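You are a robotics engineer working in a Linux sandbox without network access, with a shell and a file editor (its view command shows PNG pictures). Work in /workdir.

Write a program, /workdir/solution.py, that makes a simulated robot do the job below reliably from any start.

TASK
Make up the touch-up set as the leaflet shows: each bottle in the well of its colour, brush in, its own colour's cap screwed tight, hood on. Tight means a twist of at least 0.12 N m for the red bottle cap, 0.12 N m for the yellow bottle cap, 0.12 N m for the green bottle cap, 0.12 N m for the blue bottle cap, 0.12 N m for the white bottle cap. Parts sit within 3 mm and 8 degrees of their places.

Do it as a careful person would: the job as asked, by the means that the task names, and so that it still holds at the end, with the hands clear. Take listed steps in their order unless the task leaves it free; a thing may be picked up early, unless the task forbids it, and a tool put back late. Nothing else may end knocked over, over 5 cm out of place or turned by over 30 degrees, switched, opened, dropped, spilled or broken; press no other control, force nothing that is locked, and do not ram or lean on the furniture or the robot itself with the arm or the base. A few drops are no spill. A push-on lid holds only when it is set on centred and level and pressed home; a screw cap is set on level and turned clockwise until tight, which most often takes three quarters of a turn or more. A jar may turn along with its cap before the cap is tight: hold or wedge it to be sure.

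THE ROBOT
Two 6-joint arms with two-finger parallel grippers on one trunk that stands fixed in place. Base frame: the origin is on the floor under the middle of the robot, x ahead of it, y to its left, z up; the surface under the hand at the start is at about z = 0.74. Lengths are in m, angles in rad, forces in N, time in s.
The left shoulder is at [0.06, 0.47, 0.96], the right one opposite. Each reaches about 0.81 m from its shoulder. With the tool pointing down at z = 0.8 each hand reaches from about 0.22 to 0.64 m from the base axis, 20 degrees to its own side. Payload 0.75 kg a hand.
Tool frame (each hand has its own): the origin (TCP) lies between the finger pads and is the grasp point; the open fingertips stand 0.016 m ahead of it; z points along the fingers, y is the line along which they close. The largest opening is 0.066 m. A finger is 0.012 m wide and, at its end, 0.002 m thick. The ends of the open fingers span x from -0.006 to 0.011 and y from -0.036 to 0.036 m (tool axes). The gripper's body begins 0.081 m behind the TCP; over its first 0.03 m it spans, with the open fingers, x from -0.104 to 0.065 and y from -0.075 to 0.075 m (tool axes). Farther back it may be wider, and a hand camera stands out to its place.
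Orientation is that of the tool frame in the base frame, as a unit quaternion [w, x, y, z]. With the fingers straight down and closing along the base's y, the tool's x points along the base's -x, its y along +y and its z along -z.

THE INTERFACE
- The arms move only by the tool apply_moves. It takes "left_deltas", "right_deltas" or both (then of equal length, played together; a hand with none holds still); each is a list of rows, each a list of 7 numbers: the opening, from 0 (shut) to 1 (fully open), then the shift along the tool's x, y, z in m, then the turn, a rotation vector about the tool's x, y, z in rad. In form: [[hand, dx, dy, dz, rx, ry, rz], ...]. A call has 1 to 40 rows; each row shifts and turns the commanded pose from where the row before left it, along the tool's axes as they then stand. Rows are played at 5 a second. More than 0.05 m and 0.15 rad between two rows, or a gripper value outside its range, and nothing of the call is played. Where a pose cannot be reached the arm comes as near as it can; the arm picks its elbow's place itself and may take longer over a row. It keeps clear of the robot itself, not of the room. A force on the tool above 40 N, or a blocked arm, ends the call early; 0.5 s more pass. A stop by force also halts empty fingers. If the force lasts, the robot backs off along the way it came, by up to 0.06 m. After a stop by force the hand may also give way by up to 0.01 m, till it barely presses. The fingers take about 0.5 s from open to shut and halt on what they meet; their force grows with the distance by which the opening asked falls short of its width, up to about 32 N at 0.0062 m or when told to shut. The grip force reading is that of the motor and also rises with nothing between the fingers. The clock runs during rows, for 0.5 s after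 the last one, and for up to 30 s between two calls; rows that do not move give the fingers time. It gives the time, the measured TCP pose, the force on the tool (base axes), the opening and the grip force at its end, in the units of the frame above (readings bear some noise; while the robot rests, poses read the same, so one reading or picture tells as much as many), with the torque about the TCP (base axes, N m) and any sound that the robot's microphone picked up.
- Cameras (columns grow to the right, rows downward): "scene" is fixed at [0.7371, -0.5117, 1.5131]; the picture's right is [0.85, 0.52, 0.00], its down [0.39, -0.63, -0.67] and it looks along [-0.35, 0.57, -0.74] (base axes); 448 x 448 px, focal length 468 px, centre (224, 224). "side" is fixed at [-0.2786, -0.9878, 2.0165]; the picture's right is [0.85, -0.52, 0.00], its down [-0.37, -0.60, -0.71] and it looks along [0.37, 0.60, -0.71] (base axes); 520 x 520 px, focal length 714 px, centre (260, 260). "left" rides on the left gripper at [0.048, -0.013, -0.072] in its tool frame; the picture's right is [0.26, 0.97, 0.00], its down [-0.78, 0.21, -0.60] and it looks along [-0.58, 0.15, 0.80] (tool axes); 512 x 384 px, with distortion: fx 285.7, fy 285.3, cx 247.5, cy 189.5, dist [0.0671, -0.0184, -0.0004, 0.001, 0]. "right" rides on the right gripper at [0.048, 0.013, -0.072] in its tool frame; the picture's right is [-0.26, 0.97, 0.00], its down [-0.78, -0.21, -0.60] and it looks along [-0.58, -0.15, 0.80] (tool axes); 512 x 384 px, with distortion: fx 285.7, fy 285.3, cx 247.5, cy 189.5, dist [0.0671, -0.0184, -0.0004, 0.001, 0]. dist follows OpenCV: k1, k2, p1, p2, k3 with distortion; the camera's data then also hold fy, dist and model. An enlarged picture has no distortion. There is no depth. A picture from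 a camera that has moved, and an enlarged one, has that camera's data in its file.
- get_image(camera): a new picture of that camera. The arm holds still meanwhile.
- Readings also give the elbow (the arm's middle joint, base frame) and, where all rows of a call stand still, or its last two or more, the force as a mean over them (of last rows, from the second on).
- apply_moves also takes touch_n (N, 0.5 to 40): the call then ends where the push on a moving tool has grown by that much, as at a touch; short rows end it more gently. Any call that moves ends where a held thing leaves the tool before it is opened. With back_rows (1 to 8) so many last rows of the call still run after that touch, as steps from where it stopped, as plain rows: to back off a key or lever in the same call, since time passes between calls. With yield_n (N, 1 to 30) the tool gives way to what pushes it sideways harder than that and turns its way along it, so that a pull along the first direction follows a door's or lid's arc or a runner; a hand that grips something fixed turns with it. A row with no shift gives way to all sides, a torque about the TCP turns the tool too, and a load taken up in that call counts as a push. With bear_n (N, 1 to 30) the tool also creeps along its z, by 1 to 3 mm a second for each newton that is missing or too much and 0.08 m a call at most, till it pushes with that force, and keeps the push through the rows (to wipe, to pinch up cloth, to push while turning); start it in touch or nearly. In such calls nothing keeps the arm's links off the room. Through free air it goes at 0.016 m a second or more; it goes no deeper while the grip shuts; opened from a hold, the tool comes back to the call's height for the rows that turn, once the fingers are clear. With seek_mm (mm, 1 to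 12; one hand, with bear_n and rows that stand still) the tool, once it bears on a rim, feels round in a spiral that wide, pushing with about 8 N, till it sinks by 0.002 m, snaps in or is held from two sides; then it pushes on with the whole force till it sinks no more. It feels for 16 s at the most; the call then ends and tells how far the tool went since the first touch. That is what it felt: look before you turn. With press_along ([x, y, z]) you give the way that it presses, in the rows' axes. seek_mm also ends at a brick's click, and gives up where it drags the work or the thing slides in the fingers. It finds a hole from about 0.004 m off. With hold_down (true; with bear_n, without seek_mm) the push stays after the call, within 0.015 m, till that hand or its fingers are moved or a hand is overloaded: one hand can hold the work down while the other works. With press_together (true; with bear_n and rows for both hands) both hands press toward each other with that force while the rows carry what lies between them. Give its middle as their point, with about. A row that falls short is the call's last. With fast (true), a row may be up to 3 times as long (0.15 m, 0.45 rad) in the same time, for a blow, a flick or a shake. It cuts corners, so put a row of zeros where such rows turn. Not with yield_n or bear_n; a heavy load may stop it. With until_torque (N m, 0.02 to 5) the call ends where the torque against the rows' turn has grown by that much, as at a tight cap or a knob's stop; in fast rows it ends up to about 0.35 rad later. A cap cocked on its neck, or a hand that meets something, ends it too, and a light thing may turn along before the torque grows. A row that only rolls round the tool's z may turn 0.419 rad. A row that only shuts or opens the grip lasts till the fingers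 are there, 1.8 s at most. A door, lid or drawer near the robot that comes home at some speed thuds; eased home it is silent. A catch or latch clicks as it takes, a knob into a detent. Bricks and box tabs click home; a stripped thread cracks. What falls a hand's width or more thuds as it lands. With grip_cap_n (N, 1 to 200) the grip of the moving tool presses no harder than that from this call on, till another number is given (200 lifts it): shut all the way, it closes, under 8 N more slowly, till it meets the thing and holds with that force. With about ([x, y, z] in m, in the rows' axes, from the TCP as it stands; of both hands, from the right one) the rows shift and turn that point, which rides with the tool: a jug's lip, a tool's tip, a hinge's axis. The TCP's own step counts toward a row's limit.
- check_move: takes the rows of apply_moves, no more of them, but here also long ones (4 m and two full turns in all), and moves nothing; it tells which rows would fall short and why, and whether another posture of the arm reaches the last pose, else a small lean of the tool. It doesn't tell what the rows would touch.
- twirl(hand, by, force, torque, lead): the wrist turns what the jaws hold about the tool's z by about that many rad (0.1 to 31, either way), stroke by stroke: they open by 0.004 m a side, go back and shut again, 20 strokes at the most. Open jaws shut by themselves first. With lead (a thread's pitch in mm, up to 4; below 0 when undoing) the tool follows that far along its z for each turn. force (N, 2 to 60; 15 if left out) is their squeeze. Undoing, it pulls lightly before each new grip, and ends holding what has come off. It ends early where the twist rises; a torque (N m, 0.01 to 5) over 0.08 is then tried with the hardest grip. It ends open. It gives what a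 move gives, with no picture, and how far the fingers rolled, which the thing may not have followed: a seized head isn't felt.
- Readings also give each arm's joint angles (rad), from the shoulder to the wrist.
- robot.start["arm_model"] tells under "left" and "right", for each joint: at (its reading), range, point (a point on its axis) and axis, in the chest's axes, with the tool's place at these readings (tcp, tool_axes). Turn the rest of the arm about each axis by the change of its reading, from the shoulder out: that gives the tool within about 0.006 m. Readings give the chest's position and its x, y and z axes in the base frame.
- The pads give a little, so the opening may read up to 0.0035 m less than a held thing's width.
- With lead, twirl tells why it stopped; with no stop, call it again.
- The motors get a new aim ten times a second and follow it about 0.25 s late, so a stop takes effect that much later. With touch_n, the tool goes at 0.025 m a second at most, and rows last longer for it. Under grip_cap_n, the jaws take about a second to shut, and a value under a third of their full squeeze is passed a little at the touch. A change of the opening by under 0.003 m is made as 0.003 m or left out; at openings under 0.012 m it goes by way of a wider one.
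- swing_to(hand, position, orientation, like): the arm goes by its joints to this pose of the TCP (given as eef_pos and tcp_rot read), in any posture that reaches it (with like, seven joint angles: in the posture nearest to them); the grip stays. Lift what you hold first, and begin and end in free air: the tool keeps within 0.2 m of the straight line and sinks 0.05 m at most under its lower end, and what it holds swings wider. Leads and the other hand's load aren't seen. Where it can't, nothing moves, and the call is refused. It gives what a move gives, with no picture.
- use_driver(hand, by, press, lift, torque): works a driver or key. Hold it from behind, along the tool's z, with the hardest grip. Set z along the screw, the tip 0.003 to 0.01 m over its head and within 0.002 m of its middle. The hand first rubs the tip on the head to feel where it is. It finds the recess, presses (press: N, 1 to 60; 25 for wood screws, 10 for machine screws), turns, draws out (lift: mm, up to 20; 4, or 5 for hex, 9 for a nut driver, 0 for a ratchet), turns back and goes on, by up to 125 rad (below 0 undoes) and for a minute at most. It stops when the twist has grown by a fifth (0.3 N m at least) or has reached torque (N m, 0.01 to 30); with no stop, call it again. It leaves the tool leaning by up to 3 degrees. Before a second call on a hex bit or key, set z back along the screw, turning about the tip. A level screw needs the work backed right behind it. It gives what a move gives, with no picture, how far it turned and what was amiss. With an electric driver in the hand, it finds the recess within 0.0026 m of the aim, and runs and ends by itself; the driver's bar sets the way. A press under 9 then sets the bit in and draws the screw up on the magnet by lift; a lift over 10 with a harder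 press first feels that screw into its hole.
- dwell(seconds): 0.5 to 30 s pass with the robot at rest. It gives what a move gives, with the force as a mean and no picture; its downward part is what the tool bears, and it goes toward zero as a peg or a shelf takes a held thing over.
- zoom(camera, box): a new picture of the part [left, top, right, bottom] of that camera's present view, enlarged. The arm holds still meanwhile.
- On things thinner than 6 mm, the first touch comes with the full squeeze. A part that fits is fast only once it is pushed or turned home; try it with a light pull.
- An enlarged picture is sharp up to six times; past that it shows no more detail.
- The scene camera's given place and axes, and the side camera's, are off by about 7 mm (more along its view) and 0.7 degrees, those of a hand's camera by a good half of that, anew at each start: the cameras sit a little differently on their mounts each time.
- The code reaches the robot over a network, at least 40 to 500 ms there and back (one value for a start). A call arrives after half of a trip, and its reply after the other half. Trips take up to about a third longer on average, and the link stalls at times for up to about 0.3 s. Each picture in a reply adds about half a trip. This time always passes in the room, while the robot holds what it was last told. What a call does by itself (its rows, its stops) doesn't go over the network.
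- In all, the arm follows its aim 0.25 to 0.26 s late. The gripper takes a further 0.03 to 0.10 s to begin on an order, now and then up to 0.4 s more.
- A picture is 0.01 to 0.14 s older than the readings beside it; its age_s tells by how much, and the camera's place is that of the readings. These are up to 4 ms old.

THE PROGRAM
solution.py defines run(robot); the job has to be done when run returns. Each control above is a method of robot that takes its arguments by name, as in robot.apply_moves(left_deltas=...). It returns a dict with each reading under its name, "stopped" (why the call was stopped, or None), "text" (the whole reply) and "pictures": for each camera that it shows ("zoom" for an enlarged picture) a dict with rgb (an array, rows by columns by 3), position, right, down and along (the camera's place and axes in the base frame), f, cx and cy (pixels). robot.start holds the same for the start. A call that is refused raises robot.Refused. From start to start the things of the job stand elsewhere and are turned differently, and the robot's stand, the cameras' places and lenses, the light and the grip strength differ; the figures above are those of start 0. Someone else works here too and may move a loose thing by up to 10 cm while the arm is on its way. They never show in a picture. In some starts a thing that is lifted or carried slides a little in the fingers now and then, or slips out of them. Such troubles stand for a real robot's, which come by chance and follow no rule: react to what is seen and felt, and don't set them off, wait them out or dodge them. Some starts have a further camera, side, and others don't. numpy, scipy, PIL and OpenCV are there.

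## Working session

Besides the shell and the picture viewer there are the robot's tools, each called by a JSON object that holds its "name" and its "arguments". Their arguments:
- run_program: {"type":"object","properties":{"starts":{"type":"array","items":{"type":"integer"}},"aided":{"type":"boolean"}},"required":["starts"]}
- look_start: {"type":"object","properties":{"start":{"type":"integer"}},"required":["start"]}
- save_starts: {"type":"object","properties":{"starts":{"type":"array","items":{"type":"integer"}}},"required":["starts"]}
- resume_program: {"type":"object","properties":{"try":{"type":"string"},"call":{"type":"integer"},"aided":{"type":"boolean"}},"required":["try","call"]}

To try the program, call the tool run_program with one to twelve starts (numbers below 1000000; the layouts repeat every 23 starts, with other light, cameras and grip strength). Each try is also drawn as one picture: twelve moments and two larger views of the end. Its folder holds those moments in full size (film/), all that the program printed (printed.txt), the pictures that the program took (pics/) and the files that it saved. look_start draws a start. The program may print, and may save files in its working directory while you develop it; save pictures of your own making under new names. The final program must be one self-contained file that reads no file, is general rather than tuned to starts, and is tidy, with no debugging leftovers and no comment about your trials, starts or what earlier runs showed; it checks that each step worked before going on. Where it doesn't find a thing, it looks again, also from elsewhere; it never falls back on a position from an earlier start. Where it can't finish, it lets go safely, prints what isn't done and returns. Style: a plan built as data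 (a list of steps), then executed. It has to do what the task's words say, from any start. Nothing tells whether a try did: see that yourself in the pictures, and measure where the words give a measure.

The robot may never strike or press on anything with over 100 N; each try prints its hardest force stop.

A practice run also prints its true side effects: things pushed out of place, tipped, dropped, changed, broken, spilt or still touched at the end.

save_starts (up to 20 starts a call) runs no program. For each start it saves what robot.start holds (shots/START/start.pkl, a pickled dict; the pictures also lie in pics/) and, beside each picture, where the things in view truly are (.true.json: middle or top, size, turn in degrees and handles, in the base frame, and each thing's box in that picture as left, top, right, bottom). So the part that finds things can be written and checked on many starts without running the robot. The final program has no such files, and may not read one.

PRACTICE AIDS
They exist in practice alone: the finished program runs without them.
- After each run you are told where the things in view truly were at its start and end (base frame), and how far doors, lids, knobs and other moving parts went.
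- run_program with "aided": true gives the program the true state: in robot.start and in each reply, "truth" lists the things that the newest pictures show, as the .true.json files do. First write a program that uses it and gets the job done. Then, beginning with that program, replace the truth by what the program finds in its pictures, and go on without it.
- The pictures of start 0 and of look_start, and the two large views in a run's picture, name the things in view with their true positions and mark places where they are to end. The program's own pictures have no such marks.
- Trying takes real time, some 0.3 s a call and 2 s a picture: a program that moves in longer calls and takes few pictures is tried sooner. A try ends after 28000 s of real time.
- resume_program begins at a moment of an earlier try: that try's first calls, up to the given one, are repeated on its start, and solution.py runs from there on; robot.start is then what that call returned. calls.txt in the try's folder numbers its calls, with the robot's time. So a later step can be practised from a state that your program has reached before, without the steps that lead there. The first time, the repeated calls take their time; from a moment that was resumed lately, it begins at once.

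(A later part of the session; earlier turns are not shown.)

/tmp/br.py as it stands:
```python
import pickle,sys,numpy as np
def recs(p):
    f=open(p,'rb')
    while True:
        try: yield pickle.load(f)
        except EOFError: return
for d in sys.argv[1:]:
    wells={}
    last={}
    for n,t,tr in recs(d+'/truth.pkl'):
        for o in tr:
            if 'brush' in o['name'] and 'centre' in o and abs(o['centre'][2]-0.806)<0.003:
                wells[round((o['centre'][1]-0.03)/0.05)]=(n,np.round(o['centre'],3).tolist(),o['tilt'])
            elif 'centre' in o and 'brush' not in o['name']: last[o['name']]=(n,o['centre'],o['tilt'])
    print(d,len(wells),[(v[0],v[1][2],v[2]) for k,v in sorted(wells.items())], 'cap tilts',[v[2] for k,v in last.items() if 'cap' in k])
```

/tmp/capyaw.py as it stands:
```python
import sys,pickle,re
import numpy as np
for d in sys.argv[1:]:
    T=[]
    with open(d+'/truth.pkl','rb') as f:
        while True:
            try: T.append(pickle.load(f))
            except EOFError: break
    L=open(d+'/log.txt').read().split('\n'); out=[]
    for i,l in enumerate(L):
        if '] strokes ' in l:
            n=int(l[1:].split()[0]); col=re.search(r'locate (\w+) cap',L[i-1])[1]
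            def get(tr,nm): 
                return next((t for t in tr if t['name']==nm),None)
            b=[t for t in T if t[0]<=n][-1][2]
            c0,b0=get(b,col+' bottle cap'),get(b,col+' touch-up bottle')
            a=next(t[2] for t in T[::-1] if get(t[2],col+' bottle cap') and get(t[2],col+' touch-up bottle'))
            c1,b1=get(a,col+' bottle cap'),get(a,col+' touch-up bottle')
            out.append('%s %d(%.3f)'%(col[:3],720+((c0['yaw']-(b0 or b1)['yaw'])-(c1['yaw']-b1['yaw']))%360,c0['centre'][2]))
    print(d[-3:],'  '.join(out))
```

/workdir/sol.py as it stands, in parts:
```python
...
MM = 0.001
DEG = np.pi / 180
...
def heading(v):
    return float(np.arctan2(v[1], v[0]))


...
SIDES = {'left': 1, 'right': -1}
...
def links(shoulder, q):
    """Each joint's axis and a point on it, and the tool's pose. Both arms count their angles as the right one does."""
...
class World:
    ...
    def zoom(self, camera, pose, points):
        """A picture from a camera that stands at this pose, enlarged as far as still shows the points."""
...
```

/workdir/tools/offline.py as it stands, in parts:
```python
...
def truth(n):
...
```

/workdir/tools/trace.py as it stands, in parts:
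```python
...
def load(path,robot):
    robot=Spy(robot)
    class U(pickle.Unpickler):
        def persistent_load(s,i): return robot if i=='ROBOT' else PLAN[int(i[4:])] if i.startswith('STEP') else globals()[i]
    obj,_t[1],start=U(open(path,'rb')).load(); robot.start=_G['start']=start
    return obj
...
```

```bash
cd /workdir; python3 /tmp/capyaw.py runs/038*; python3 /tmp/br.py runs/038*; grep -n "step hood" runs/038_start276/log.txt | head -1; awk '/step hood on/{f=1} f' runs/038_start276/log.txt | grep -v "pic [0-9]* tray\|find \|fixed\|\]     " | cut -c1-200 | head -120
```

```text
276 gre 786(0.829)  blu 787(0.829)  yel 784(0.829)  whi 854(0.829)  red 786(0.829)
278 gre 789(0.829)  blu 791(0.829)  yel 787(0.829)  whi 786(0.829)  red 786(0.829)
279 gre 788(0.829)  blu 789(0.829)  yel 787(0.829)  whi 788(0.829)  red 789(0.829)
284 gre 787(0.829)  blu 787(0.829)  yel 787(0.829)  whi 786(0.829)  red 785(0.829)
285 gre 787(0.829)  blu 787(0.829)  yel 784(0.829)  whi 784(0.829)  red 777(0.829)
287 gre 786(0.829)  blu 788(0.829)  yel 785(0.829)  whi 789(0.829)  red 786(0.829)
290 gre 786(0.829)  blu 788(0.829)  yel 788(0.829)  whi 787(0.829)  red 787(0.829)
291 gre 788(0.829)  blu 789(0.829)  yel 787(0.829)  whi 784(0.829)  red 788(0.829)
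292 gre 787(0.829)  blu 776(0.829)  yel 787(0.829)  whi 787(0.829)  red 787(0.829)
293 gre 786(0.829)  blu 785(0.829)  yel 789(0.829)  whi 788(0.829)  red 773(0.829)
295 gre 785(0.829)  blu 785(0.829)  yel 785(0.829)  whi 787(0.829)  red 786(0.829)
296 gre 785(0.829)  blu 787(0.829)  yel 788(0.829)  whi 787(0.829)  red 784(0.829)
runs/038_start276 5 [(847, 0.806, 0), (1487, 0.806, 0), (1487, 0.806, 0), (1487, 0.806, 0), (1487, 0.806, 0)] cap tilts [0, 0, 0, 0, 99]
runs/038_start278 5 [(633, 0.806, 0), (633, 0.806, 0), (633, 0.806, 0), (633, 0.806, 0), (633, 0.806, 0)] cap tilts [0, 0, 0, 0, 0]
runs/038_start279 5 [(650, 0.806, 0), (650, 0.806, 0), (650, 0.806, 0), (650, 0.806, 0), (650, 0.806, 0)] cap tilts [0, 0, 0, 0, 0]
runs/038_start284 5 [(714, 0.806, 0), (714, 0.806, 0), (714, 0.806, 0), (714, 0.806, 0), (714, 0.806, 0)] cap tilts [0, 0, 0, 0, 0]
runs/038_start285 5 [(688, 0.806, 0), (688, 0.806, 0), (688, 0.806, 0), (688, 0.806, 0), (688, 0.806, 0)] cap tilts [0, 0, 0, 0, 0]
runs/038_start287 5 [(1191, 0.806, 0), (1191, 0.806, 0), (1191, 0.806, 0), (1191, 0.806, 0), (1191, 0.806, 0)] cap tilts [0, 0, 0, 0, 0]
runs/038_start290 5 [(698, 0.806, 0), (698, 0.806, 0), (698, 0.806, 0), (698, 0.806, 0), (698, 0.806, 0)] cap tilts [0, 0, 0, 0, 0]
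runs/038_start291 5 [(929, 0.806, 0), (929, 0.806, 0), (929, 0.806, 0), (929, 0.806, 0), (929, 0.806, 0)] cap tilts [0, 0, 0, 0, 0]
runs/038_start292 5 [(710, 0.806, 0), (710, 0.806, 0), (710, 0.806, 0), (710, 0.806, 0), (710, 0.806, 0)] cap tilts [0, 0, 0, 0, 0]
runs/038_start293 5 [(615, 0.806, 0), (615, 0.806, 0), (615, 0.806, 0), (615, 0.806, 0), (615, 0.806, 0)] cap tilts [0, 0, 0, 0, 0]
runs/038_start295 5 [(620, 0.806, 0), (620, 0.806, 0), (620, 0.806, 0), (620, 0.806, 0), (620, 0.806, 0)] cap tilts [0, 0, 0, 0, 0]
runs/038_start296 5 [(686, 0.806, 0), (686, 0.806, 0), (686, 0.806, 0), (686, 0.806, 0), (686, 0.806, 0)] cap tilts [0, 0, 0, 0, 0]
707:[945 1961s cpu356] step hood on
[945 1961s cpu356] step hood on
[945 1961s cpu357] plan hood 13.6 left w50 tilt45>45 to [0.487 0.024 0.813] checks 4
[948 1970s cpu358] pic 247 locate hood 1.00 116 1.00 [ 1.2  0.5 -0.8  0.  -0.1  0.2] | true-est [-2.5  6.2  0.2] yaw -90 tilt 0
[950 1974s cpu358] at grip [-1.  -0.7  0.2  0.1 -0.1  0.2]
[951 1975s cpu358] take hood width 49.6 of 50.0 open 66
[953 1978s cpu358] STOPPED apply_moves stopped in row 1 (left hand): the held thing left the tool; the commanded pose is now the measured one
[953 1978s cpu358] TROUBLE hood on: the left arm stopped on its way: stopped in row 1 (left hand): the held thing left the tool; the commanded pose is now the measured one
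[963 1998s cpu359] pic 248 locate hood 0.32 269 0.28 [-5.3  1.1 -2.9 -0.1 -0.  -0.7] | true-est [89.2 10.1 -9.1] yaw -91 tilt 0
[963 1998s cpu361] pic 249 locate hood 0.54 264 0.40 [-29.7  15.2   7.8   0.2  -0.1   0.1] | true-est [113.6  -4.  -19.8] yaw -91 tilt 0
[1014 2090s cpu384] survey tray [487.   23.7 782. ] -0.9 missing []
[1014 2090s cpu384] step hood on
[1014 2090s cpu385] plan hood 13.4 left w50 tilt38>37 to [0.487 0.024 0.813] checks 4
[1017 2108s cpu385] pic 273 locate hood 1.00 114 1.00 [ 0.8  0.4 -0.6  0.  -0.2  0.3] | true-est [-2.2  5.7  0.1] yaw -91 tilt 0
[1019 2111s cpu385] at grip [-1.3  0.4 -0.7  0.1 -0.   0. ]
[1020 2113s cpu385] take hood width 49.6 of 50.0 open 66
[1023 2117s cpu385] pic 274 load hood 0.92 145 1 [ 0.  0.  0.  0.  0. -0.] | true-est [-0.2  5.6 -0.2] yaw -90 tilt 1
[1025 2120s cpu386] steer z 40 miss [ 1.8 -1.3  4.9] F [-0.9 -0.8  3.8]
[1026 2120s cpu386] pic 276 load hood 0.88 157 1 [ 0.  0.  0.  0. -0.  0.] | true-est [-1.9  5.6  0.1] yaw -91 tilt 2
[1027 2122s cpu386] steer z 38 miss [-2.2 -0.4  1.5] F [-7.4  7.8  0.3]
[1028 2123s cpu386] steer z 29 miss [ 1.  -0.3  3.1] F [-7.9  9.9  1.2]
[1029 2125s cpu386] steer z 16 miss [ 8.1 -0.4 11.4] F [ 4.9 -2.  12.4]
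[1030 2126s cpu386] steer z 16 miss [10.5  0.5 13.1] F [10.8 -9.1  2.4]
[1031 2128s cpu386] steer z 9 miss [10.7  0.1 22.7] F [ 6.9 -3.3  8.1]
[1032 2130s cpu386] steer z -2 miss [12.5 -1.6 31.9] F [ 0.5  7.8 18.9]
[1033 2132s cpu386] steer z 45 miss [-2.4 -0.7 -3.9] F [ 1.4  1.2 -6.1]
[1034 2132s cpu386] pic 277 load hood 0.83 160 1 [-0.  0. -0.  0.  0. -0.] | true-est [-4.9  4.6  1.3] yaw -91 tilt 6
[1036 2134s cpu387] steer z 40 miss [-0.7  0.3 -2.1] F [ 0.8 -0.4  4.4]
[1037 2134s cpu387] pic 279 load hood 0.83 158 1 [ 0.  0.  0. -0.  0.  0.] | true-est [-5.7  5.   1.1] yaw -91 tilt 7
[1038 2136s cpu387] steer z 38 miss [-0.6  0.8 -3.1] F [-5.9  8.5  0.3]
[1039 2137s cpu387] steer z 29 miss [-0.1 -0.1  1.3] F [-7.   9.4  1.4]
[1040 2139s cpu387] steer z 17 miss [ 6.3  1.  10.1] F [ 4.3 -6.  15.1]
[1041 2140s cpu387] steer z 17 miss [ 6.4  2.1 11.2] F [6.2 0.2 2.3]
[1042 2142s cpu387] steer z 10 miss [ 8.6  2.5 20.5] F [ 8.9 -4.   6.3]
[1043 2144s cpu387] steer z -2 miss [10.7 -1.6 31.2] F [-0.1  9.2 19. ]
[1044 2145s cpu387] steer z 45 miss [-2.2 -0.8 -7.4] F [ 4.1 -1.5 -5.6]
[1045 2145s cpu388] pic 280 load hood 0.82 160 1 [ 0. -0.  0.  0.  0. -0.] | true-est [-4.8  4.5  2.4] yaw -91 tilt 6
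[1047 2148s cpu389] steer z 40 miss [-0.6 -0.1 -0.1] F [ 4.2 -6.2 -2.7]
[1048 2148s cpu389] pic 282 load hood 0.85 160 1 [ 0. -0. -0. -0. -0.  0.] | true-est [-4.6  5.1  2.3] yaw -91 tilt 5
[1049 2150s cpu389] steer z 38 miss [-1.9  0.3 -3.8] F [-8.1  8.9  0.9]
[1050 2151s cpu389] steer z 29 miss [-0.5  0.3  0.2] F [-6.9 11.2  2.1]
[1051 2152s cpu389] steer z 18 miss [3.2 1.2 9.4] F [-3.7  5.   9.5]
[1052 2154s cpu389] steer z 18 miss [6.8 1.9 9.8] F [12.4 -7.7  4.1]
[1053 2156s cpu389] steer z 11 miss [ 6.5 -2.8 20.7] F [ 7.3 -2.7  9.6]
[1054 2158s cpu389] steer z -2 miss [13.7 -3.3 29.6] F [-0.7  5.4 18.2]
[1055 2159s cpu389] steer z 45 miss [-1.7 -1.8 -5.5] F [ 0.7  0.4 -5.4]
[1056 2159s cpu389] pic 283 load hood 0.81 160 1 [ 0.  0. -0. -0.  0.  0.] | true-est [-3.8  5.   2.8] yaw -91 tilt 6
[1058 2162s cpu390] steer z 40 miss [-1.6  0.2 -2. ] F [ 6.1 -9.2  0.9]
[1059 2162s cpu390] pic 285 load hood 0.82 160 1 [ 0. -0. -0.  0.  0.  0.] | true-est [-4.3  4.2  2.5] yaw -91 tilt 6
[1060 2164s cpu390] steer z 38 miss [ 0.1  0.4 -4.1] F [-7.5  8.9  1.5]
[1061 2165s cpu390] steer z 29 miss [ 0.2  1.  -0.1] F [-7.2  9.   1.2]
[1062 2167s cpu390] steer z 18 miss [ 2.2 -2.3  8.4] F [ 5.1 -3.5 15.3]
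[1063 2168s cpu390] steer z 18 miss [ 1.8 -2.9  9.9] F [ 11.2 -10.2   3.9]
[1064 2170s cpu390] steer z 11 miss [ 3.3 -3.1 19.8] F [ 8.1 -3.4  9.3]
[1065 2172s cpu390] steer z -2 miss [12.4 -5.2 29.8] F [-2.7  8.  17.4]
[1066 2174s cpu390] steer z 45 miss [-4.9 -3.3 -5.9] F [ 3.1 -1.  -4.4]
[1066 2174s cpu390] TROUBLE hood on: the hood would not go on
[1070 2178s cpu391] pic 286 load hood 0.81 160 1 [ 3.9  0.5 -0.8  0.  -0.  -0. ] | true-est [-5.4  6.3 -0.6] yaw -92 tilt 5
[1072 2181s cpu391] down [ 2.8  3.9 -3.1 -0.7 -0.   1.3]
[1082 2202s cpu393] pic 287 locate hood 0.30 273 0.27 [-5.1  1.4 -3.8  0.  -0.   0.1] | true-est [80.1  5.8 -8.1] yaw -93 tilt 0
[1082 2202s cpu394] pic 288 locate hood 0.44 286 0.29 [-29.6  -6.8   6.6  -0.2  -0.    0.5] | true-est [104.6  14.1 -18.6] yaw -93 tilt 0
[1133 2298s cpu424] survey tray [486.1  23.1 782. ] -0.65 missing []
[1133 2298s cpu424] step hood on
[1133 2298s cpu425] plan hood 12.7 left w50 tilt38>37 to [0.486 0.023 0.813] checks 4
[1136 2318s cpu426] pic 312 locate hood 1.00 115 1.00 [ 1.   0.5 -0.7 -0.  -0.2  0.2] | true-est [-2.1  5.8  0.1] yaw -93 tilt 0
[1138 2322s cpu426] at grip [ 0.2  1.4 -0.2 -0.1 -0.1  0.4]
[1139 2324s cpu426] take hood width 49.6 of 50.0 open 66
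[1142 2328s cpu426] pic 313 load hood 0.93 145 1 [-0. -0. -0. -0. -0.  0.] | true-est [-1.2  5.3  0.8] yaw -90 tilt 1
[1144 2332s cpu427] steer z 40 miss [ 0.6 -1.3  3.6] F [-1.6  2.3  4.5]
[1145 2332s cpu427] pic 315 load hood 0.91 151 1 [ 0.  0.  0.  0.  0. -0.] | true-est [-2.2  4.9  1.2] yaw -90 tilt 2
[1146 2333s cpu427] steer z 38 miss [-0.4 -3.7  3.8] F [-6.6  9.9  1. ]
[1147 2335s cpu427] steer z 29 miss [ 0.8 -2.9  3.5] F [-8.   9.4  1.3]
[1148 2336s cpu427] steer z 16 miss [ 6.1 -3.8 11.7] F [  9.2 -10.2  14. ]
[1149 2338s cpu427] steer z 16 miss [ 4.3 -2.7 14.7] F [ 10.8 -10.3   4.3]
[1150 2340s cpu427] steer z 9 miss [ 9.5 -1.2 23.1] F [ 7.7 -5.7  7.2]
[1151 2342s cpu427] steer z -2 miss [10.9 -3.2 32.3] F [-0.7  7.7 18. ]
[1152 2343s cpu427] steer z 45 miss [-0.8  0.4 -7.3] F [ 2.5 -0.6 -5.3]
[1153 2343s cpu427] pic 316 load hood 0.82 160 1 [ 0.  0. -0.  0. -0. -0.] | true-est [-4.7  4.8  1.6] yaw -92 tilt 6
[1155 2346s cpu429] steer z 40 miss [-0.1 -0.5 -0.1] F [-5.4  7.9  1.5]
[1156 2346s cpu429] pic 318 load hood 0.81 160 1 [ 0. -0. -0. -0.  0.  0.] | true-est [-5.   5.3  1.9] yaw -92 tilt 7
[1157 2348s cpu429] steer z 38 miss [-0.6 -0.5 -2.2] F [-8.2 10.3 -0.6]
[1158 2350s cpu429] steer z 29 miss [-0.2 -1.7  1.3] F [-8.7 10.5  1.4]
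[1159 2351s cpu429] steer z 17 miss [ 4.9 -1.5  9.8] F [  8.2 -10.5  12.2]
[1160 2352s cpu429] steer z 17 miss [ 4.9  0.8 12.1] F [10.9 -8.3  3.8]
[1161 2354s cpu429] steer z 10 miss [ 8.1 -0.2 22.2] F [ 8.9 -4.   7.6]
[1162 2356s cpu429] steer z -2 miss [10.8 -2.9 31.7] F [-1.9 10.4 18.4]
[1163 2358s cpu429] steer z 45 miss [-1.  -3.  -6.1] F [ 6.2 -5.5 -4. ]
[1164 2358s cpu429] pic 319 load hood 0.85 160 1 [ 0.  0.  0. -0. -0. -0.] | true-est [-3.9  4.8  2.8] yaw -92 tilt 6
[1166 2360s cpu430] steer z 40 miss [-0.7 -1.8  0.2] F [ 3.6 -7.6 -2.5]
[1167 2360s cpu430] pic 321 load hood 0.82 160 1 [ 0. -0.  0.  0. -0.  0.] | true-est [-3.4  4.4  2.8] yaw -92 tilt 6
[1168 2362s cpu430] steer z 38 miss [-3.1 -1.5 -1.9] F [-7.   9.5 -1.4]
[1169 2364s cpu430] steer z 29 miss [ 0.4 -0.7  0.9] F [-8.7  9.5  0.4]
[1170 2365s cpu430] steer z 17 miss [4.3 0.2 9.2] F [0.1 0.6 8.9]
[1171 2366s cpu430] steer z 17 miss [ 5.8  1.3 11.3] F [ 9.1 -4.7  2.9]
[1172 2368s cpu430] steer z 10 miss [ 8.   0.8 21.1] F [ 7.6 -2.2 10.5]
[1173 2370s cpu430] steer z -2 miss [ 8.9 -1.1 31. ] F [-0.5 10.2 18.6]
[1174 2372s cpu430] steer z 45 miss [-3.1 -1.5 -5.5] F [ 0.6  1.7 -4.8]
[1175 2372s cpu430] pic 322 load hood 0.85 159 1 [ 3.9  0.6 -0.9  0.  -0.   0. ] | true-est [-5.3  4.9 -1.2] yaw -92 tilt 5
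[1177 2374s cpu431] steer z 40 miss [-1.8  0.7  0.8] F [  7.5 -11.    1.9]
[1178 2374s cpu431] pic 324 load hood 0.86 157 1 [ 0.  0. -0.  0.  0.  0.] | true-est [-5.7  5.1 -0.5] yaw -91 tilt 6
[1179 2376s cpu431] steer z 38 miss [0.7 3.  0.4] F [-7.  10.4  1.4]
[1180 2377s cpu431] steer z 29 miss [3.2 2.5 3.3] F [-4.8  5.7  3.5]
[1181 2379s cpu431] steer z 16 miss [ 7.9  3.4 13.5] F [ 9.  -2.7 15.1]
[1182 2380s cpu431] steer z 16 miss [ 9.   4.2 15.7] F [4.1 5.3 3.9]
[1183 2382s cpu431] steer z 9 miss [11.2  4.  26. ] F [ 8.1  0.7 12.4]
[1184 2384s cpu432] steer z -2 miss [10.6 -2.2 35.8] F [ 0.1 11.1 19.8]
[1185 2386s cpu432] steer z 45 miss [-6.7 -8.  -3.5] F [ 3.2  1.2 -4.2]
[1185 2386s cpu432] TROUBLE hood on: the hood would not go on
[1189 2391s cpu432] pic 325 load hood 0.93 151 1 [ 0. -0.  0. -0.  0. -0.] | true-est [-1.3  5.7 -0.6] yaw -94 tilt 0
[1191 2394s cpu432] down [ 6.   7.2 -6.4  0.5  0.3  1. ]
[1200 2413s cpu433] pic 326 locate hood 0.24 275 0.20 [-4.4  2.  -4.2 -0.2 -0.   0.7] | true-est [74.2 -4.1 -2.8] yaw -94 tilt 10
[1200 2413s cpu435] pic 327 locate hood 0.48 270 0.38 [-29.3  15.7   8.3  -0.2  -0.   -0.1] | true-est [ 99.2 -17.7 -15.3] yaw -94 tilt 10
[1251 2506s cpu461] survey tray [486.1  22.9 782. ] -0.65 missing []
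[1251 2506s cpu461] step hood on
[1251 2506s cpu462] plan hood 13.5 left w50 tilt45>45 to [0.486 0.023 0.813] checks 4
[1254 2526s cpu463] pic 351 locate hood 0.67 118 0.58 [ 1.   0.6  0.6  0.   0.1 -1.9] | true-est [-9.4  6.4  3.6] yaw -94 tilt 10
[1256 2530s cpu463] at grip [0.8 0.4 0.2 0.1 0.  0.3]
[1257 2532s cpu463] take hood width 50.0 of 50.0 open 66
[1260 2536s cpu463] pic 352 load hood 0.80 160 1 [ 0.  0.  0.  0. -0. -0.] | true-est [-8.7  5.2  2.2] yaw -88 tilt 10
[1262 2539s cpu464] steer z 40 miss [0.8 0.5 0.3] F [-0.2 -0.9  1. ]
[1263 2539s cpu464] pic 354 load hood 0.83 160 1 [ 0.  0.  0. -0. -0. -0.] | true-est [-5.3  5.5  1.9] yaw -89 tilt 5
```

View /workdir/runs/038_start276/film.png

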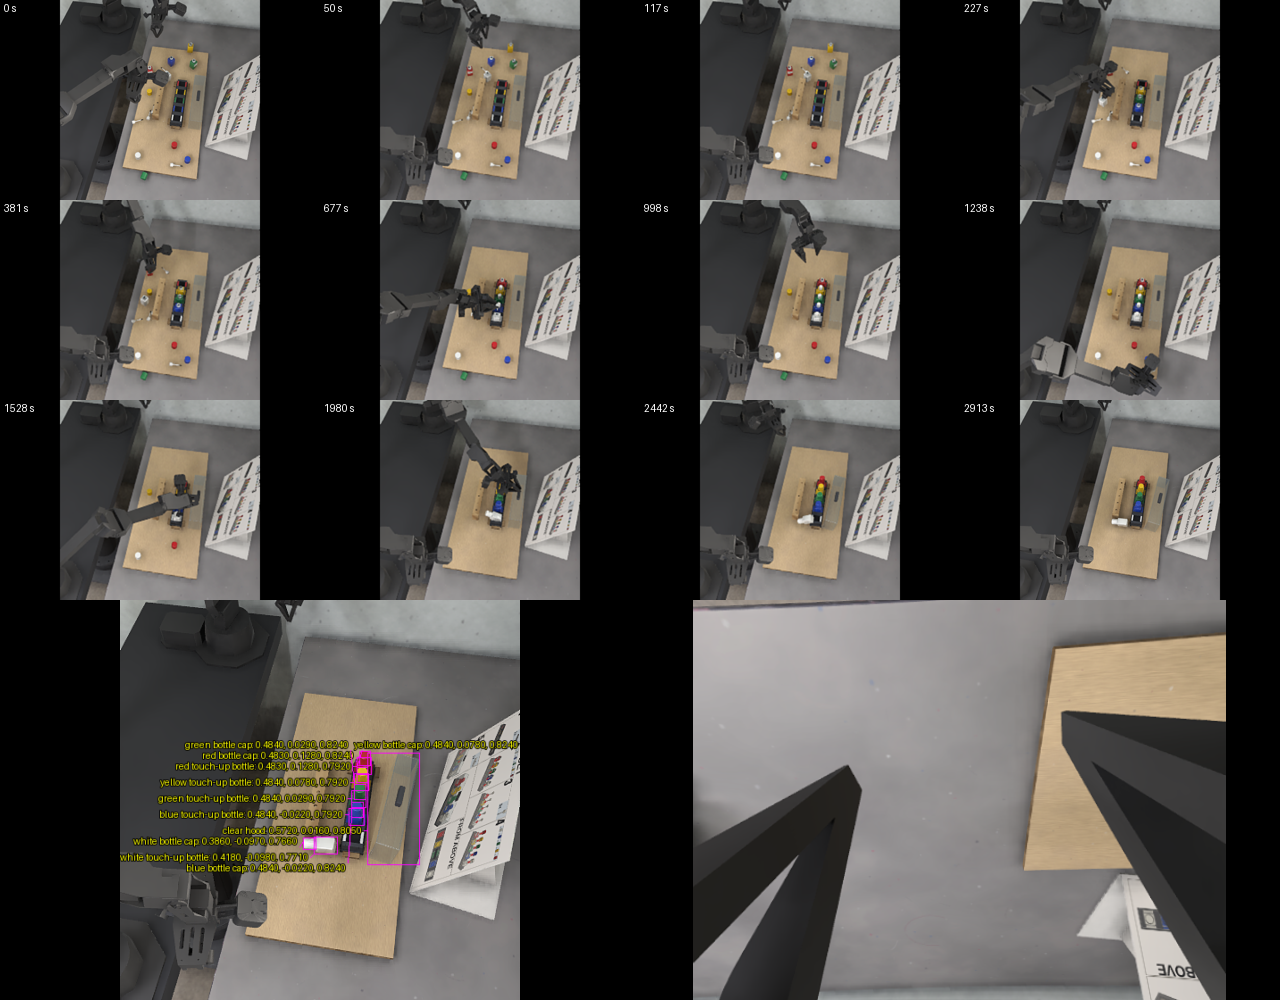

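```bash
cd /workdir && awk '/step white cap/{f=1} /step hood/{f=0} f' runs/038_start276/log.txt | grep -v "pic [0-9]* tray\|find \|fixed\|\]     " | cut -c1-220; for s in "285 red" "292 blue" "293 red"; do set -- $s; echo $s; awk -v c="step $2 cap" '/\] step /{f=index($0,c)} f' runs/038_start$1/log.txt | grep "stroke" | cut -c1-200 | tail -5; done
```

```text
[822 1705s cpu348] step white cap screwed tight
[822 1705s cpu348] plan white cap 10.4 right w26 tilt7>7 to [ 0.485 -0.077  0.829] checks 4
[825 1712s cpu348] pic 229 locate white cap 1.00 60 1.00 [-0.2 -0.  -0.4  0.   0.   0.3] | true-est [ 0.7  4.7 -0.1] yaw 76 tilt 0
[827 1715s cpu348] at grip [-0.8 -0.6 -2.3 -0.2 -0.  -0.3]
[828 1716s cpu348] take white cap width 24.4 of 26.0 open 42
[831 1721s cpu348] pic 230 load white cap 0.85 69 1 [-1.8 -0.6  2.5  0.1  0.5 -0.1] | true-est [-0.6  5.7  0.5] yaw 32 tilt 1
[833 1721s cpu350] pic 232 locate white bottle 0.90 51 0.85 [ 0.5  0.5 -0.4 -0.2  0.3 -0.4] | true-est [-1.   5.1  0.4] yaw -90 tilt 0
[834 1724s cpu350] steer z 27 miss [1.1 2.1 2.3] F [10.6  8.9 -1.8]
[835 1725s cpu350] steer z 14 miss [1.6 3.1 7.6] F [-1.2 -0.7  8.2]
[836 1727s cpu350] steer z 42 miss [-1.1  1.   0.8] F [-0.3 -0.2 -5.2]
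[837 1727s cpu350] pic 233 load white cap 0.86 69 1 [ 0.  -0.1  0.3  0.   1.5  0. ] | true-est [-0.9  5.3  0.2] yaw 32 tilt 2
[839 1727s cpu351] pic 235 locate white bottle 0.90 49 0.84 [ 0.1  0.  -0.2 -0.2  0.2 -0.1] | true-est [-1.2  5.1  0.6] yaw -90 tilt 0
[840 1730s cpu351] steer z 27 miss [-0.6  1.7  0.2] F [10.   9.8 -0.6]
[841 1732s cpu351] steer z 14 miss [-0.2  1.5  0.6] F [1.4 1.2 2.1]
[842 1733s cpu351] steer z 4 miss [0.1 1.7 1.9] F [3.7 3.5 9.3]
[842 1733s cpu351] cap [0.1 0.5 0.4]
[842 1733s cpu351] cap [0.1 0.5 0.4]
[842 1733s cpu351] cap [0.1 0.5 0.4]
[845 1737s cpu351] pic 236 locate white cap 0.97 94 0.95 [-0.5 -0.5  0.2 -0.1 -0.1  0.1] | true-est [-0.8  5.5 -0.2] yaw 32 tilt 0
[847 1740s cpu351] pic 237 locate white cap 0.97 96 0.96 [-0.1 -0.3  0.1  0.  -0.1  0.3] | true-est [-0.8  5.9 -0.3] yaw 32 tilt 0
[847 1740s cpu351] strokes right 21 tilt 15
[850 1748s cpu352] stroke 149 of 150.0 from 0 None w 24.4 T [ 0.23 -0.09  0.06] F [-7.4 -7.8 -0.3] h 5.3
[854 1761s cpu352] stroke 150 of 150.0 from 0 None w 24.4 T [ 0.26 -0.08  0.07] F [ -8.1 -10.    0.4] h 4.3
[858 1775s cpu352] stroke 149 of 150.0 from 0 None w 24.8 T [ 0.09 -0.16  0.11] F [-8.2 -8.2  0.2] h 3.3
[862 1787s cpu352] stroke 149 of 150.0 from 0 None w 24.8 T [ 0.26 -0.12  0.06] F [-7.5 -8.2 -1. ] h 2.3
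[866 1801s cpu352] stroke 150 of 150.0 from 0 None w 24.8 T [ 0.17 -0.04  0.06] F [-7.  -9.4  0.6] h 1.3
[870 1811s cpu352] stroke 51 of 150.0 from 0 stopped in row 8 (right hand): the torqu w 24.1 T [ 0.03 -0.18 -0.03] F [-4.4 -4.4 -2.1] h 0.3
[876 1821s cpu352] stroke 1 of 90.0 from 6 stopped in row 7 (right hand): the torqu w 24.4 T [ 0.04 -0.17 -0.01] F [-3.2 -2.2 -1.3] h 0.0
[881 1828s cpu352] stroke 18 of 45.0 from 0 stopped in row 4 (right hand): the torqu w 24.1 T [ 0.01 -0.12  0.  ] F [-8.8 -5.7 -1.2] h 0.0
[884 1831s cpu352] step red cap screwed tight
[884 1831s cpu353] plan red cap 20.1 right w26 tilt0>0 to [ 0.315 -0.003  0.766] | left w26 tilt0>0 to [0.488 0.122 0.829] checks 6
[886 1835s cpu353] pic 238 locate red cap 1.00 59 1.00 [ 0.2 -0.1 -0.4 -0.   0.  -0.2] | true-est [ 0.1  5.6 -0.3] yaw -3 tilt 0
[888 1838s cpu353] at grip [ 1.4 -1.6 -0.2  0.1  0.1  0.3]
[889 1839s cpu353] take red cap width 24.4 of 26.0 open 42
[892 1844s cpu353] pic 239 load red cap 1.00 68 1 [-1.  -0.6  0.2  0.4 -0.4  0. ] | true-est [-0.8  4.   1. ] yaw 32 tilt 1
[894 1847s cpu353] down [ 0.5 -0.   0.6  0.3 -0.1 -0. ]
[896 1850s cpu353] plan red cap 10.1 left w26 tilt0>0 to [0.488 0.122 0.829] checks 4
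[899 1859s cpu354] pic 240 locate red cap 1.00 60 1.00 [-0.3 -2.4  0.4 -0.1  0.   0.3] | true-est [-1.4  5.6 -0.9] yaw 32 tilt 0
[901 1862s cpu354] at grip [ 2.1 -0.9  3.1 -0.3 -0.2 -0.1]
[902 1863s cpu354] take red cap width 24.4 of 26.0 open 42
[905 1867s cpu354] pic 241 load red cap 0.92 77 1 [ 0.4  0.1 -0.8 -0.1  0.1 -0. ] | true-est [-3.1  5.9  0.8] yaw 46 tilt 0
[907 1867s cpu355] pic 243 locate red bottle 0.87 43 0.82 [ 1.1  0.9 -0.2  0.1  0.2 -1.1] | true-est [-3.1  6.  -0.2] yaw -90 tilt 0
[908 1871s cpu355] steer z 27 miss [ 0.9  0.1 -0.9] F [0.  1.1 2.2]
[909 1872s cpu355] steer z 14 miss [ 1.3 -0.7 -0.4] F [ 1.4 -0.8  2.4]
[910 1873s cpu355] steer z 3 miss [ 2.6 -0.5  4.2] F [ 3.4 -2.9  5.1]
[910 1873s cpu355] cap [ 2.2 -0.6  2.7]
[911 1878s cpu355] cap [-0.2 -0.3 -0.2]
[911 1878s cpu355] cap [-0.2 -0.3 -0.2]
[914 1881s cpu355] pic 244 locate red cap 0.75 90 0.67 [-0.3  0.2 -0.1 -0.   0.1 -0. ] | true-est [-3.9  5.7  0.1] yaw 46 tilt 0
[916 1886s cpu356] pic 245 locate red cap 0.73 90 0.65 [-0.5  0.2  0.1 -0.1  0.1  0. ] | true-est [-3.3  5.5  0. ] yaw 46 tilt 0
[916 1886s cpu356] strokes left 28 tilt 0
[919 1896s cpu356] stroke 202 of 202.5 from 0 None w 24.4 T [-0.08 -0.17  0.03] F [ 0.1  0.4 -2.8] h 5.0
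[923 1910s cpu356] stroke 203 of 202.5 from 0 None w 24.8 T [0.16 0.2  0.04] F [ 9.5 -7.1  0.1] h 3.6
[927 1925s cpu356] stroke 203 of 202.5 from 0 None w 24.4 T [0.19 0.17 0.02] F [ 8.7 -6.9 -0.4] h 2.3
[931 1940s cpu356] stroke 182 of 202.5 from 0 stopped in row 28 (left hand): the torqu w 24.8 T [-0.17 -0.21 -0.17] F [-6.6  5.4 -0.5] h 0.9
[937 1951s cpu356] stroke 2 of 90.0 from 6 stopped in row 10 (left hand): the torqu w 24.4 T [-0.1  -0.06 -0.02] F [-2.8  2.7  0.1] h -0.1
[942 1958s cpu356] stroke 7 of 45.0 from 0 stopped in row 4 (left hand): the torque w 24.8 T [-0.08 -0.04 -0.02] F [-1.9  0.3  0.3] h -0.1
285 red
[548 1274s cpu194] stroke 202 of 202.5 from 0 None w 24.1 T [0.06 0.33 0.01] F [ 9.1 -8.   0.6] h 3.6
[552 1290s cpu194] stroke 203 of 202.5 from 0 None w 24.1 T [-0.01  0.06  0.02] F [ 6.2 -4.7 -0.6] h 2.3
[556 1306s cpu194] stroke 175 of 202.5 from 0 stopped in row 27 (left hand): the torqu w 24.5 T [-0.05  0.09 -0.22] F [ 1.4 -1.5  3.7] h 0.9
[562 1318s cpu194] stroke 7 of 90.0 from 6 stopped in row 9 (left hand): the torque w 24.5 T [ 0.    0.08 -0.2 ] F [ 5.4 -3.4  5.1] h -0.0
[567 1325s cpu194] stroke 13 of 45.0 from 0 stopped in row 4 (left hand): the torque w 24.1 T [ 0.11  0.2  -0.06] F [ 4.2 -3.2  0.4] h -0.0
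292 blue
[492 999s cpu229] stroke 113 of 112.5 from 0 None w 24.8 T [ 0.21 -0.06  0.09] F [-6.2 -9.7  1. ] h 0.9
[496 1010s cpu229] stroke 112 of 112.5 from 0 None w 24.8 T [ 0.14 -0.01  0.26] F [ -7.6 -11.    1.8] h 0.2
[500 1017s cpu229] stroke 1 of 112.5 from 0 stopped in row 3 (right hand): the torqu w 24.4 T [ 0.02 -0.14 -0.05] F [-10.   -7.4  -0.7] h 0.0
[506 1028s cpu229] stroke 3 of 90.0 from 6 stopped in row 9 (right hand): the torqu w 24.8 T [ 0.01 -0.02  0.  ] F [-0.4  0.6 -0.1] h 0.0
[511 1033s cpu229] stroke 4 of 45.0 from 0 stopped in row 3 (right hand): the torqu w 24.8 T [-0.01 -0.12 -0.06] F [-10.3  -7.8   0. ] h 0.0
293 red
[566 1236s cpu224] stroke 203 of 202.5 from 0 None w 24.1 T [0.05 0.23 0.06] F [ 8.5 -8.2 -0.8] h 3.6
[570 1252s cpu224] stroke 203 of 202.5 from 0 None w 24.1 T [-0.01  0.2   0.07] F [ 7.1 -5.4 -0.3] h 2.2
[574 1268s cpu224] stroke 170 of 202.5 from 0 stopped in row 26 (left hand): the torqu w 24.5 T [ 0.05 -0.08 -0.07] F [-0.1 -0.4 -0.6] h 0.9
[580 1279s cpu224] stroke -1 of 90.0 from 6 stopped in row 9 (left hand): the torque w 24.5 T [ 0.06  0.05 -0.21] F [ 2.  -0.3  2.8] h -0.0
[585 1286s cpu224] stroke 9 of 45.0 from 0 stopped in row 4 (left hand): the torque w 24.3 T [ 0.04  0.31 -0.17] F [ 6.  -4.6  6.6] h -0.0
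```

```bash
cd /workdir && cat > /tmp/hist.py <<'EOF'
import sys,pickle
d,pat,a,b=sys.argv[1],sys.argv[2].split(','),int(sys.argv[3]),int(sys.argv[4])
T=[]
with open(d+'/truth.pkl','rb') as f:
    while True:
        try: T.append(pickle.load(f))
        except EOFError: break
for n,t,tr in T:
    if a<=n<=b:
        print(n,round(t),' | '.join('%s %s y%d t%d'%(x['name'].replace('touch-up ','').replace('bottle cap','cap'),x['centre'],x['yaw'],x['tilt']) for x in tr if any(p in x['name'] for p in pat)))
EOF
python3 /tmp/hist.py runs/038_start276 white,case 840 965; sed -n 845,900p runs/038_start276/calls.txt | cut -c1-200; ls runs/038_start276/film runs/038_start276/pics | head -30
```

```text
845 1737 white bottle [0.485, -0.071, 0.792] y-90 t0 | white cap [0.485, -0.071, 0.829] y32 t0
847 1740 white bottle [0.485, -0.071, 0.792] y-90 t0 | white cap [0.485, -0.071, 0.829] y32 t0
886 1835 white bottle [0.475, -0.07, 0.796] y-90 t64 | white cap [0.447, -0.07, 0.809] y-56 t64
892 1844 white bottle [0.475, -0.07, 0.796] y-90 t64 | white cap [0.447, -0.07, 0.809] y-56 t64
899 1859 white bottle [0.475, -0.07, 0.796] y-90 t64 | white cap [0.447, -0.07, 0.809] y-56 t64
905 1867 white bottle [0.475, -0.07, 0.796] y-90 t64 | white cap [0.447, -0.07, 0.809] y-56 t64
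906 1867 white bottle [0.475, -0.07, 0.796] y-90 t64 | white cap [0.447, -0.07, 0.809] y-56 t64
907 1867 white bottle [0.475, -0.07, 0.796] y-90 t64 | white cap [0.447, -0.07, 0.809] y-56 t64
914 1881 white bottle [0.475, -0.07, 0.796] y-90 t64 | white cap [0.447, -0.07, 0.809] y-56 t64
916 1886 white bottle [0.475, -0.07, 0.796] y-90 t64 | white cap [0.447, -0.07, 0.809] y-56 t64
947 1970 white bottle [0.475, -0.07, 0.796] y-90 t64 | white cap [0.447, -0.07, 0.81] y-56 t64
948 1970 white bottle [0.475, -0.07, 0.796] y-90 t64 | white cap [0.447, -0.07, 0.81] y-56 t64
959 1988 white bottle [0.475, -0.07, 0.796] y-90 t64 | white cap [0.447, -0.07, 0.81] y-56 t64
963 1998 white bottle [0.475, -0.07, 0.796] y-90 t64 | white cap [0.447, -0.07, 0.81] y-56 t64
845 1736.8 s zoom
846 1740.5 s apply_moves
847 1740.6 s zoom
848 1742.3 s apply_moves
849 1743.4 s apply_moves
850 1748.0 s apply_moves
851 1750.0 s apply_moves
852 1754.6 s apply_moves
853 1755.7 s apply_moves
854 1760.9 s apply_moves
855 1762.3 s apply_moves
856 1767.0 s apply_moves
857 1768.1 s apply_moves
858 1775.1 s apply_moves
859 1776.6 s apply_moves
860 1781.3 s apply_moves
861 1782.3 s apply_moves
862 1787.1 s apply_moves
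863 1788.6 s apply_moves
864 1793.3 s apply_moves
865 1794.3 s apply_moves
866 1801.2 s apply_moves
867 1802.7 s apply_moves
868 1807.4 s apply_moves
869 1808.4 s apply_moves
870 1811.3 s apply_moves
871 1812.4 s apply_moves
872 1813.2 s swing_to
873 1814.5 s apply_moves
874 1815.6 s apply_moves
875 1817.4 s apply_moves
876 1821.0 s apply_moves
877 1822.1 s apply_moves
878 1823.0 s swing_to
879 1825.2 s apply_moves
880 1826.3 s apply_moves
881 1828.0 s apply_moves
882 1829.1 s apply_moves
883 1830.0 s swing_to
884 1831.4 s apply_moves
885 1835.1 s apply_moves
886 1835.2 s zoom
887 1836.7 s apply_moves
888 1837.9 s apply_moves
889 1839.0 s apply_moves
890 1840.5 s apply_moves
891 1843.9 s apply_moves
892 1844.1 s zoom
893 1845.6 s apply_moves
894 1846.8 s apply_moves
895 1848.8 s apply_moves
896 1850.2 s apply_moves
897 1854.6 s apply_moves
898 1858.8 s apply_moves
899 1858.9 s zoom
900 1860.4 s apply_moves
runs/038_start276/film:
00_0s.png
01_50s.png
02_117s.png
03_227s.png
04_381s.png
05_677s.png
06_998s.png
07_1238s.png
08_1528s.png
09_1980s.png
10_2442s.png
11_2913s.png

runs/038_start276/pics:
000_left.json
000_left.png
000_right.json
000_right.png
000_scene.json
000_scene.png
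000_side.json
000_side.png
004_zoom.json
004_zoom.png
007_zoom.json
007_zoom.png
012_zoom.json
012_zoom.png
014_zoom.json
```

```bash
cd /workdir && cat > /tmp/pl.py <<'EOF'
import sys,pickle
sys.path.insert(0,'/workdir')
import numpy as np
from sol import *
np.set_printoptions(precision=1,suppress=True,linewidth=200)
d,a,b=sys.argv[1],int(sys.argv[2]),int(sys.argv[3])
P=[]
with open(d+'/plays.pkl','rb') as f:
    while True:
        try: P.append(pickle.load(f))
        except EOFError: break
for p in P:
    if a<=p['n']<=b:
        sh=np.array([0.06,0.47*SIDES[p['side']],0.96])
        T=links(sh,p['r'])[2]; A=links(sh,p['aims'][-1])[2] if len(p['aims']) else T
        print(p['n'],p['side'],p['fn'],len(p['aims']),'tcp',T[:3,3]/MM,'z',T[:3,2]*10,'hd %.0f'%(heading(T[:3,1])/DEG),'aim',A[:3,3]/MM,'w %.1f'%(p['w']/MM),'F',p['F'],(p['stop'] or '')[:30])
EOF
python3 /tmp/pl.py runs/038_start276 846 887
```

```text
846 right ['follow', 'travel', 'screw_cap'] 13 tcp [489.8 -79.7 889.9] z [-1.2  2.5 -9.6] hd -149 aim [492.9 -80.  897.6] w 34.4 F [-8.4 -5.2 -0.6] 
848 right ['follow', 'slide', 'screw_cap'] 4 tcp [485.1 -72.4 845.3] z [-1.2  2.4 -9.6] hd -149 aim [485.4 -70.2 849.2] w 34.4 F [1.6 1.  2.8] 
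849 right ['grip', 'stroke', 'wind'] 1 tcp [484.7 -71.6 844.3] z [-1.2  2.5 -9.6] hd -149 aim [485.4 -70.2 849.2] w 24.4 F [4.5 2.7 6.1] 
849 right ['follow', 'stroke', 'wind'] 0 tcp [484.7 -71.6 844.3] z [-1.2  2.5 -9.6] hd -149 aim [484.7 -71.6 844.3] w 24.4 F [4.5 2.7 6.1] 
850 right ['follow', 'stroke', 'wind'] 20 tcp [482.7 -69.1 841.8] z [ 2.2 -1.1 -9.7] hd 62 aim [485.6 -69.1 849.4] w 24.4 F [-7.4 -7.8 -0.3] 
851 right ['grip', 'stroke', 'wind'] 1 tcp [482.6 -69.1 840. ] z [ 2.2 -1.1 -9.7] hd 62 aim [485.6 -69.1 849.4] w 34.8 F [4.7 7.5 1.2] 
852 right ['follow', 'regrip', 'wind'] 19 tcp [484.1 -70.4 842.3] z [-1.3  2.4 -9.6] hd -149 aim [487.9 -70.2 851.6] w 34.8 F [-11.1  -8.1  -0.6] 
853 right ['grip', 'stroke', 'wind'] 1 tcp [484.7 -70.  843.3] z [-1.3  2.4 -9.6] hd -149 aim [487.9 -70.2 851.6] w 24.4 F [-10.3  -8.1   0.5] 
853 right ['follow', 'stroke', 'wind'] 0 tcp [484.7 -70.  843.3] z [-1.3  2.4 -9.6] hd -149 aim [484.7 -70.  843.3] w 24.4 F [-10.3  -8.1   0.5] 
854 right ['follow', 'stroke', 'wind'] 20 tcp [482.8 -69.1 840.8] z [ 2.2 -1.1 -9.7] hd 62 aim [485.7 -69.  849. ] w 24.4 F [ -8.1 -10.    0.4] 
855 right ['grip', 'stroke', 'wind'] 1 tcp [482.8 -69.  839.6] z [ 2.2 -1.1 -9.7] hd 62 aim [485.7 -69.  849. ] w 34.8 F [4.9 5.2 0.8] 
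856 right ['follow', 'regrip', 'wind'] 19 tcp [484.5 -70.7 843. ] z [-1.2  2.4 -9.6] hd -149 aim [488.2 -70.3 851.1] w 34.8 F [-10.1  -6.9   0. ] 
857 right ['grip', 'stroke', 'wind'] 1 tcp [485.5 -71.2 843.8] z [-1.3  2.4 -9.6] hd -149 aim [488.2 -70.3 851.1] w 24.8 F [-10.5  -7.6  -0.5] 
857 right ['follow', 'stroke', 'wind'] 0 tcp [485.5 -71.2 843.8] z [-1.3  2.4 -9.6] hd -149 aim [485.5 -71.2 843.8] w 24.8 F [-10.5  -7.6  -0.5] 
858 right ['follow', 'stroke', 'wind'] 20 tcp [483.2 -69.1 841.1] z [ 2.3 -1.  -9.7] hd 62 aim [485.8 -68.9 848.1] w 24.8 F [-8.2 -8.2  0.2] 
859 right ['grip', 'stroke', 'wind'] 1 tcp [483.2 -69.1 840.6] z [ 2.3 -1.  -9.7] hd 62 aim [485.8 -68.9 848.1] w 34.8 F [4.9 5.5 0.8] 
860 right ['follow', 'regrip', 'wind'] 19 tcp [484.  -71.1 841.6] z [-1.2  2.3 -9.6] hd -149 aim [488.4 -70.4 850.1] w 34.8 F [-9.9 -8.6  0.6] 
861 right ['grip', 'stroke', 'wind'] 1 tcp [485.3 -70.2 841.4] z [-1.2  2.4 -9.6] hd -149 aim [488.4 -70.4 850.1] w 24.8 F [4.3 2.9 5.4] 
861 right ['follow', 'stroke', 'wind'] 0 tcp [485.3 -70.2 841.4] z [-1.2  2.4 -9.6] hd -149 aim [485.3 -70.2 841.4] w 24.8 F [4.3 2.9 5.4] 
862 right ['follow', 'stroke', 'wind'] 20 tcp [483.1 -69.2 839.7] z [ 2.2 -1.1 -9.7] hd 62 aim [485.9 -68.7 847.2] w 24.8 F [-7.5 -8.2 -1. ] 
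863 right ['grip', 'stroke', 'wind'] 1 tcp [482.7 -68.9 840.3] z [ 2.2 -1.1 -9.7] hd 62 aim [485.9 -68.7 847.2] w 34.8 F [ 1.3 -0.2  0.5] 
864 right ['follow', 'regrip', 'wind'] 19 tcp [485.4 -71.8 842.4] z [-1.2  2.4 -9.6] hd -149 aim [488.7 -70.3 849.3] w 34.8 F [-9.9 -8.4  0. ] 
865 right ['grip', 'stroke', 'wind'] 1 tcp [485.4 -71.5 841.9] z [-1.3  2.4 -9.6] hd -149 aim [488.7 -70.3 849.3] w 24.8 F [-10.   -7.4   0.7] 
865 right ['follow', 'stroke', 'wind'] 0 tcp [485.4 -71.5 841.9] z [-1.3  2.4 -9.6] hd -149 aim [485.4 -71.5 841.9] w 24.8 F [-10.   -7.4   0.7] 
866 right ['follow', 'stroke', 'wind'] 20 tcp [482.8 -68.6 839.7] z [ 2.3 -1.1 -9.7] hd 62 aim [486.1 -68.6 845.8] w 24.8 F [-7.  -9.4  0.6] 
867 right ['grip', 'stroke', 'wind'] 1 tcp [483.  -68.4 839.2] z [ 2.3 -1.1 -9.7] hd 62 aim [486.1 -68.6 845.8] w 34.8 F [6.2 5.9 0.5] 
868 right ['follow', 'regrip', 'wind'] 19 tcp [484.7 -71.2 839.8] z [-1.2  2.4 -9.6] hd -149 aim [488.6 -70.  847.9] w 34.8 F [-10.3  -7.5   0. ] 
869 right ['grip', 'stroke', 'wind'] 1 tcp [485.2 -70.2 839.7] z [-1.2  2.4 -9.6] hd -149 aim [488.6 -70.  847.9] w 24.4 F [-1.3 -1.4  2. ] 
869 right ['follow', 'stroke', 'wind'] 0 tcp [485.2 -70.2 839.7] z [-1.2  2.4 -9.6] hd -149 aim [485.2 -70.2 839.7] w 24.4 F [-1.3 -1.4  2. ] 
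870 right ['follow', 'stroke', 'wind'] 20 tcp [482.9 -70.6 839.5] z [ 1.1  2.6 -9.6] hd 160 aim [486.1 -68.5 844.9] w 24.1 F [-4.4 -4.4 -2.1] stopped in row 8 (right hand):
871 right ['grip', 'stroke', 'wind'] 1 tcp [482.4 -71.7 839.3] z [ 1.   2.5 -9.6] hd 160 aim [482.9 -70.6 839.5] w 34.0 F [-6.2 -3.7 -1. ] 
873 right ['follow', 'regrip', 'wind'] 2 tcp [485.8 -73.4 839.6] z [ 0.7  2.7 -9.6] hd 166 aim [489.2 -67.3 871.4] w 34.0 F [ 9.5  8.1 -2.4] 
874 right ['grip', 'stroke', 'wind'] 1 tcp [485.3 -72.7 840.2] z [ 0.7  2.7 -9.6] hd 166 aim [489.2 -67.3 871.4] w 24.4 F [3.6 3.3 0. ] 
875 right ['follow', 'stroke', 'wind'] 6 tcp [486.4 -72.1 840.1] z [-1.1  2.4 -9.6] hd -150 aim [488.6 -70.2 847.3] w 24.4 F [-8.6 -6.6  0.3] 
876 right ['follow', 'stroke', 'wind'] 12 tcp [484.5 -71.7 841.2] z [ 0.8  2.6 -9.6] hd 165 aim [486.6 -67.9 846. ] w 24.4 F [-3.2 -2.2 -1.3] stopped in row 7 (right hand):
877 right ['grip', 'stroke', 'wind'] 1 tcp [483.8 -71.7 841.2] z [ 0.8  2.7 -9.6] hd 165 aim [484.5 -71.7 841.2] w 34.4 F [-4.  -2.6 -0.3] 
879 right ['follow', 'regrip', 'wind'] 6 tcp [487.  -70.9 838.3] z [-1.2  2.4 -9.6] hd -149 aim [488.7 -69.9 847.8] w 34.4 F [2.7 2.1 2.1] 
880 right ['grip', 'stroke', 'wind'] 1 tcp [486.7 -71.1 838.9] z [-1.3  2.4 -9.6] hd -149 aim [488.7 -69.9 847.8] w 24.4 F [-10.8  -8.   -0.3] 
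880 right ['follow', 'stroke', 'wind'] 0 tcp [486.7 -71.1 838.9] z [-1.3  2.4 -9.6] hd -149 aim [486.7 -71.1 838.9] w 24.4 F [-10.8  -8.   -0.3] 
881 right ['follow', 'stroke', 'wind'] 6 tcp [484.4 -71.6 841.4] z [-0.4  2.7 -9.6] hd -167 aim [488.8 -66.9 870.4] w 24.1 F [-8.8 -5.7 -1.2] stopped in row 4 (right hand):
882 right ['grip', 'stroke', 'wind'] 1 tcp [484.8 -72.1 841.8] z [-0.4  2.7 -9.6] hd -167 aim [484.4 -71.6 841.4] w 34.0 F [-4.8 -2.8 -0.6] 
884 right ['follow', 'slide', 'screw_cap'] 4 tcp [486.3 -84.  885.5] z [-0.4  2.7 -9.6] hd -167 aim [492.  -81.4 920. ] w 34.0 F [ 0.   0.5 -4.9] 
885 right ['follow', 'travel', 'hover'] 13 tcp [ 493.1 -198.2  827.1] z [  0.    0.1 -10. ] hd 118 aim [ 500.7 -196.4  851.3] w 44.0 F [ 8.9  6.1 -1.6] 
887 right ['follow', 'slide', 'take'] 3 tcp [ 495.2 -198.9  798.9] z [  0.1   0.2 -10. ] hd 117 aim [ 497.  -198.9  801.7] w 41.1 F [1.1 1.6 2.4] 
```

```bash
cd /workdir && ls runs/034_start231/pics | grep png | tail -48 | head -20 | tr '\n' ' '; python3 - <<'EOF'
from PIL import Image
import glob
fs=sorted(glob.glob('/workdir/runs/034_start231/pics/*zoom.png'))
print(len(fs),fs[:3],Image.open(fs[-1]).size)
EOF
```

```text
375_zoom.png 378_zoom.png 380_zoom.png 382_zoom.png 384_zoom.png 386_zoom.png 388_zoom.png 390_zoom.png 392_zoom.png 394_zoom.png 396_zoom.png 398_zoom.png 400_zoom.png 402_zoom.png 404_zoom.png 406_zoom.png 408_zoom.png 411_zoom.png 413_zoom.png 415_zoom.png 48 ['/workdir/runs/034_start231/pics/375_zoom.png', '/workdir/runs/034_start231/pics/378_zoom.png', '/workdir/runs/034_start231/pics/380_zoom.png'] (512, 384)
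```

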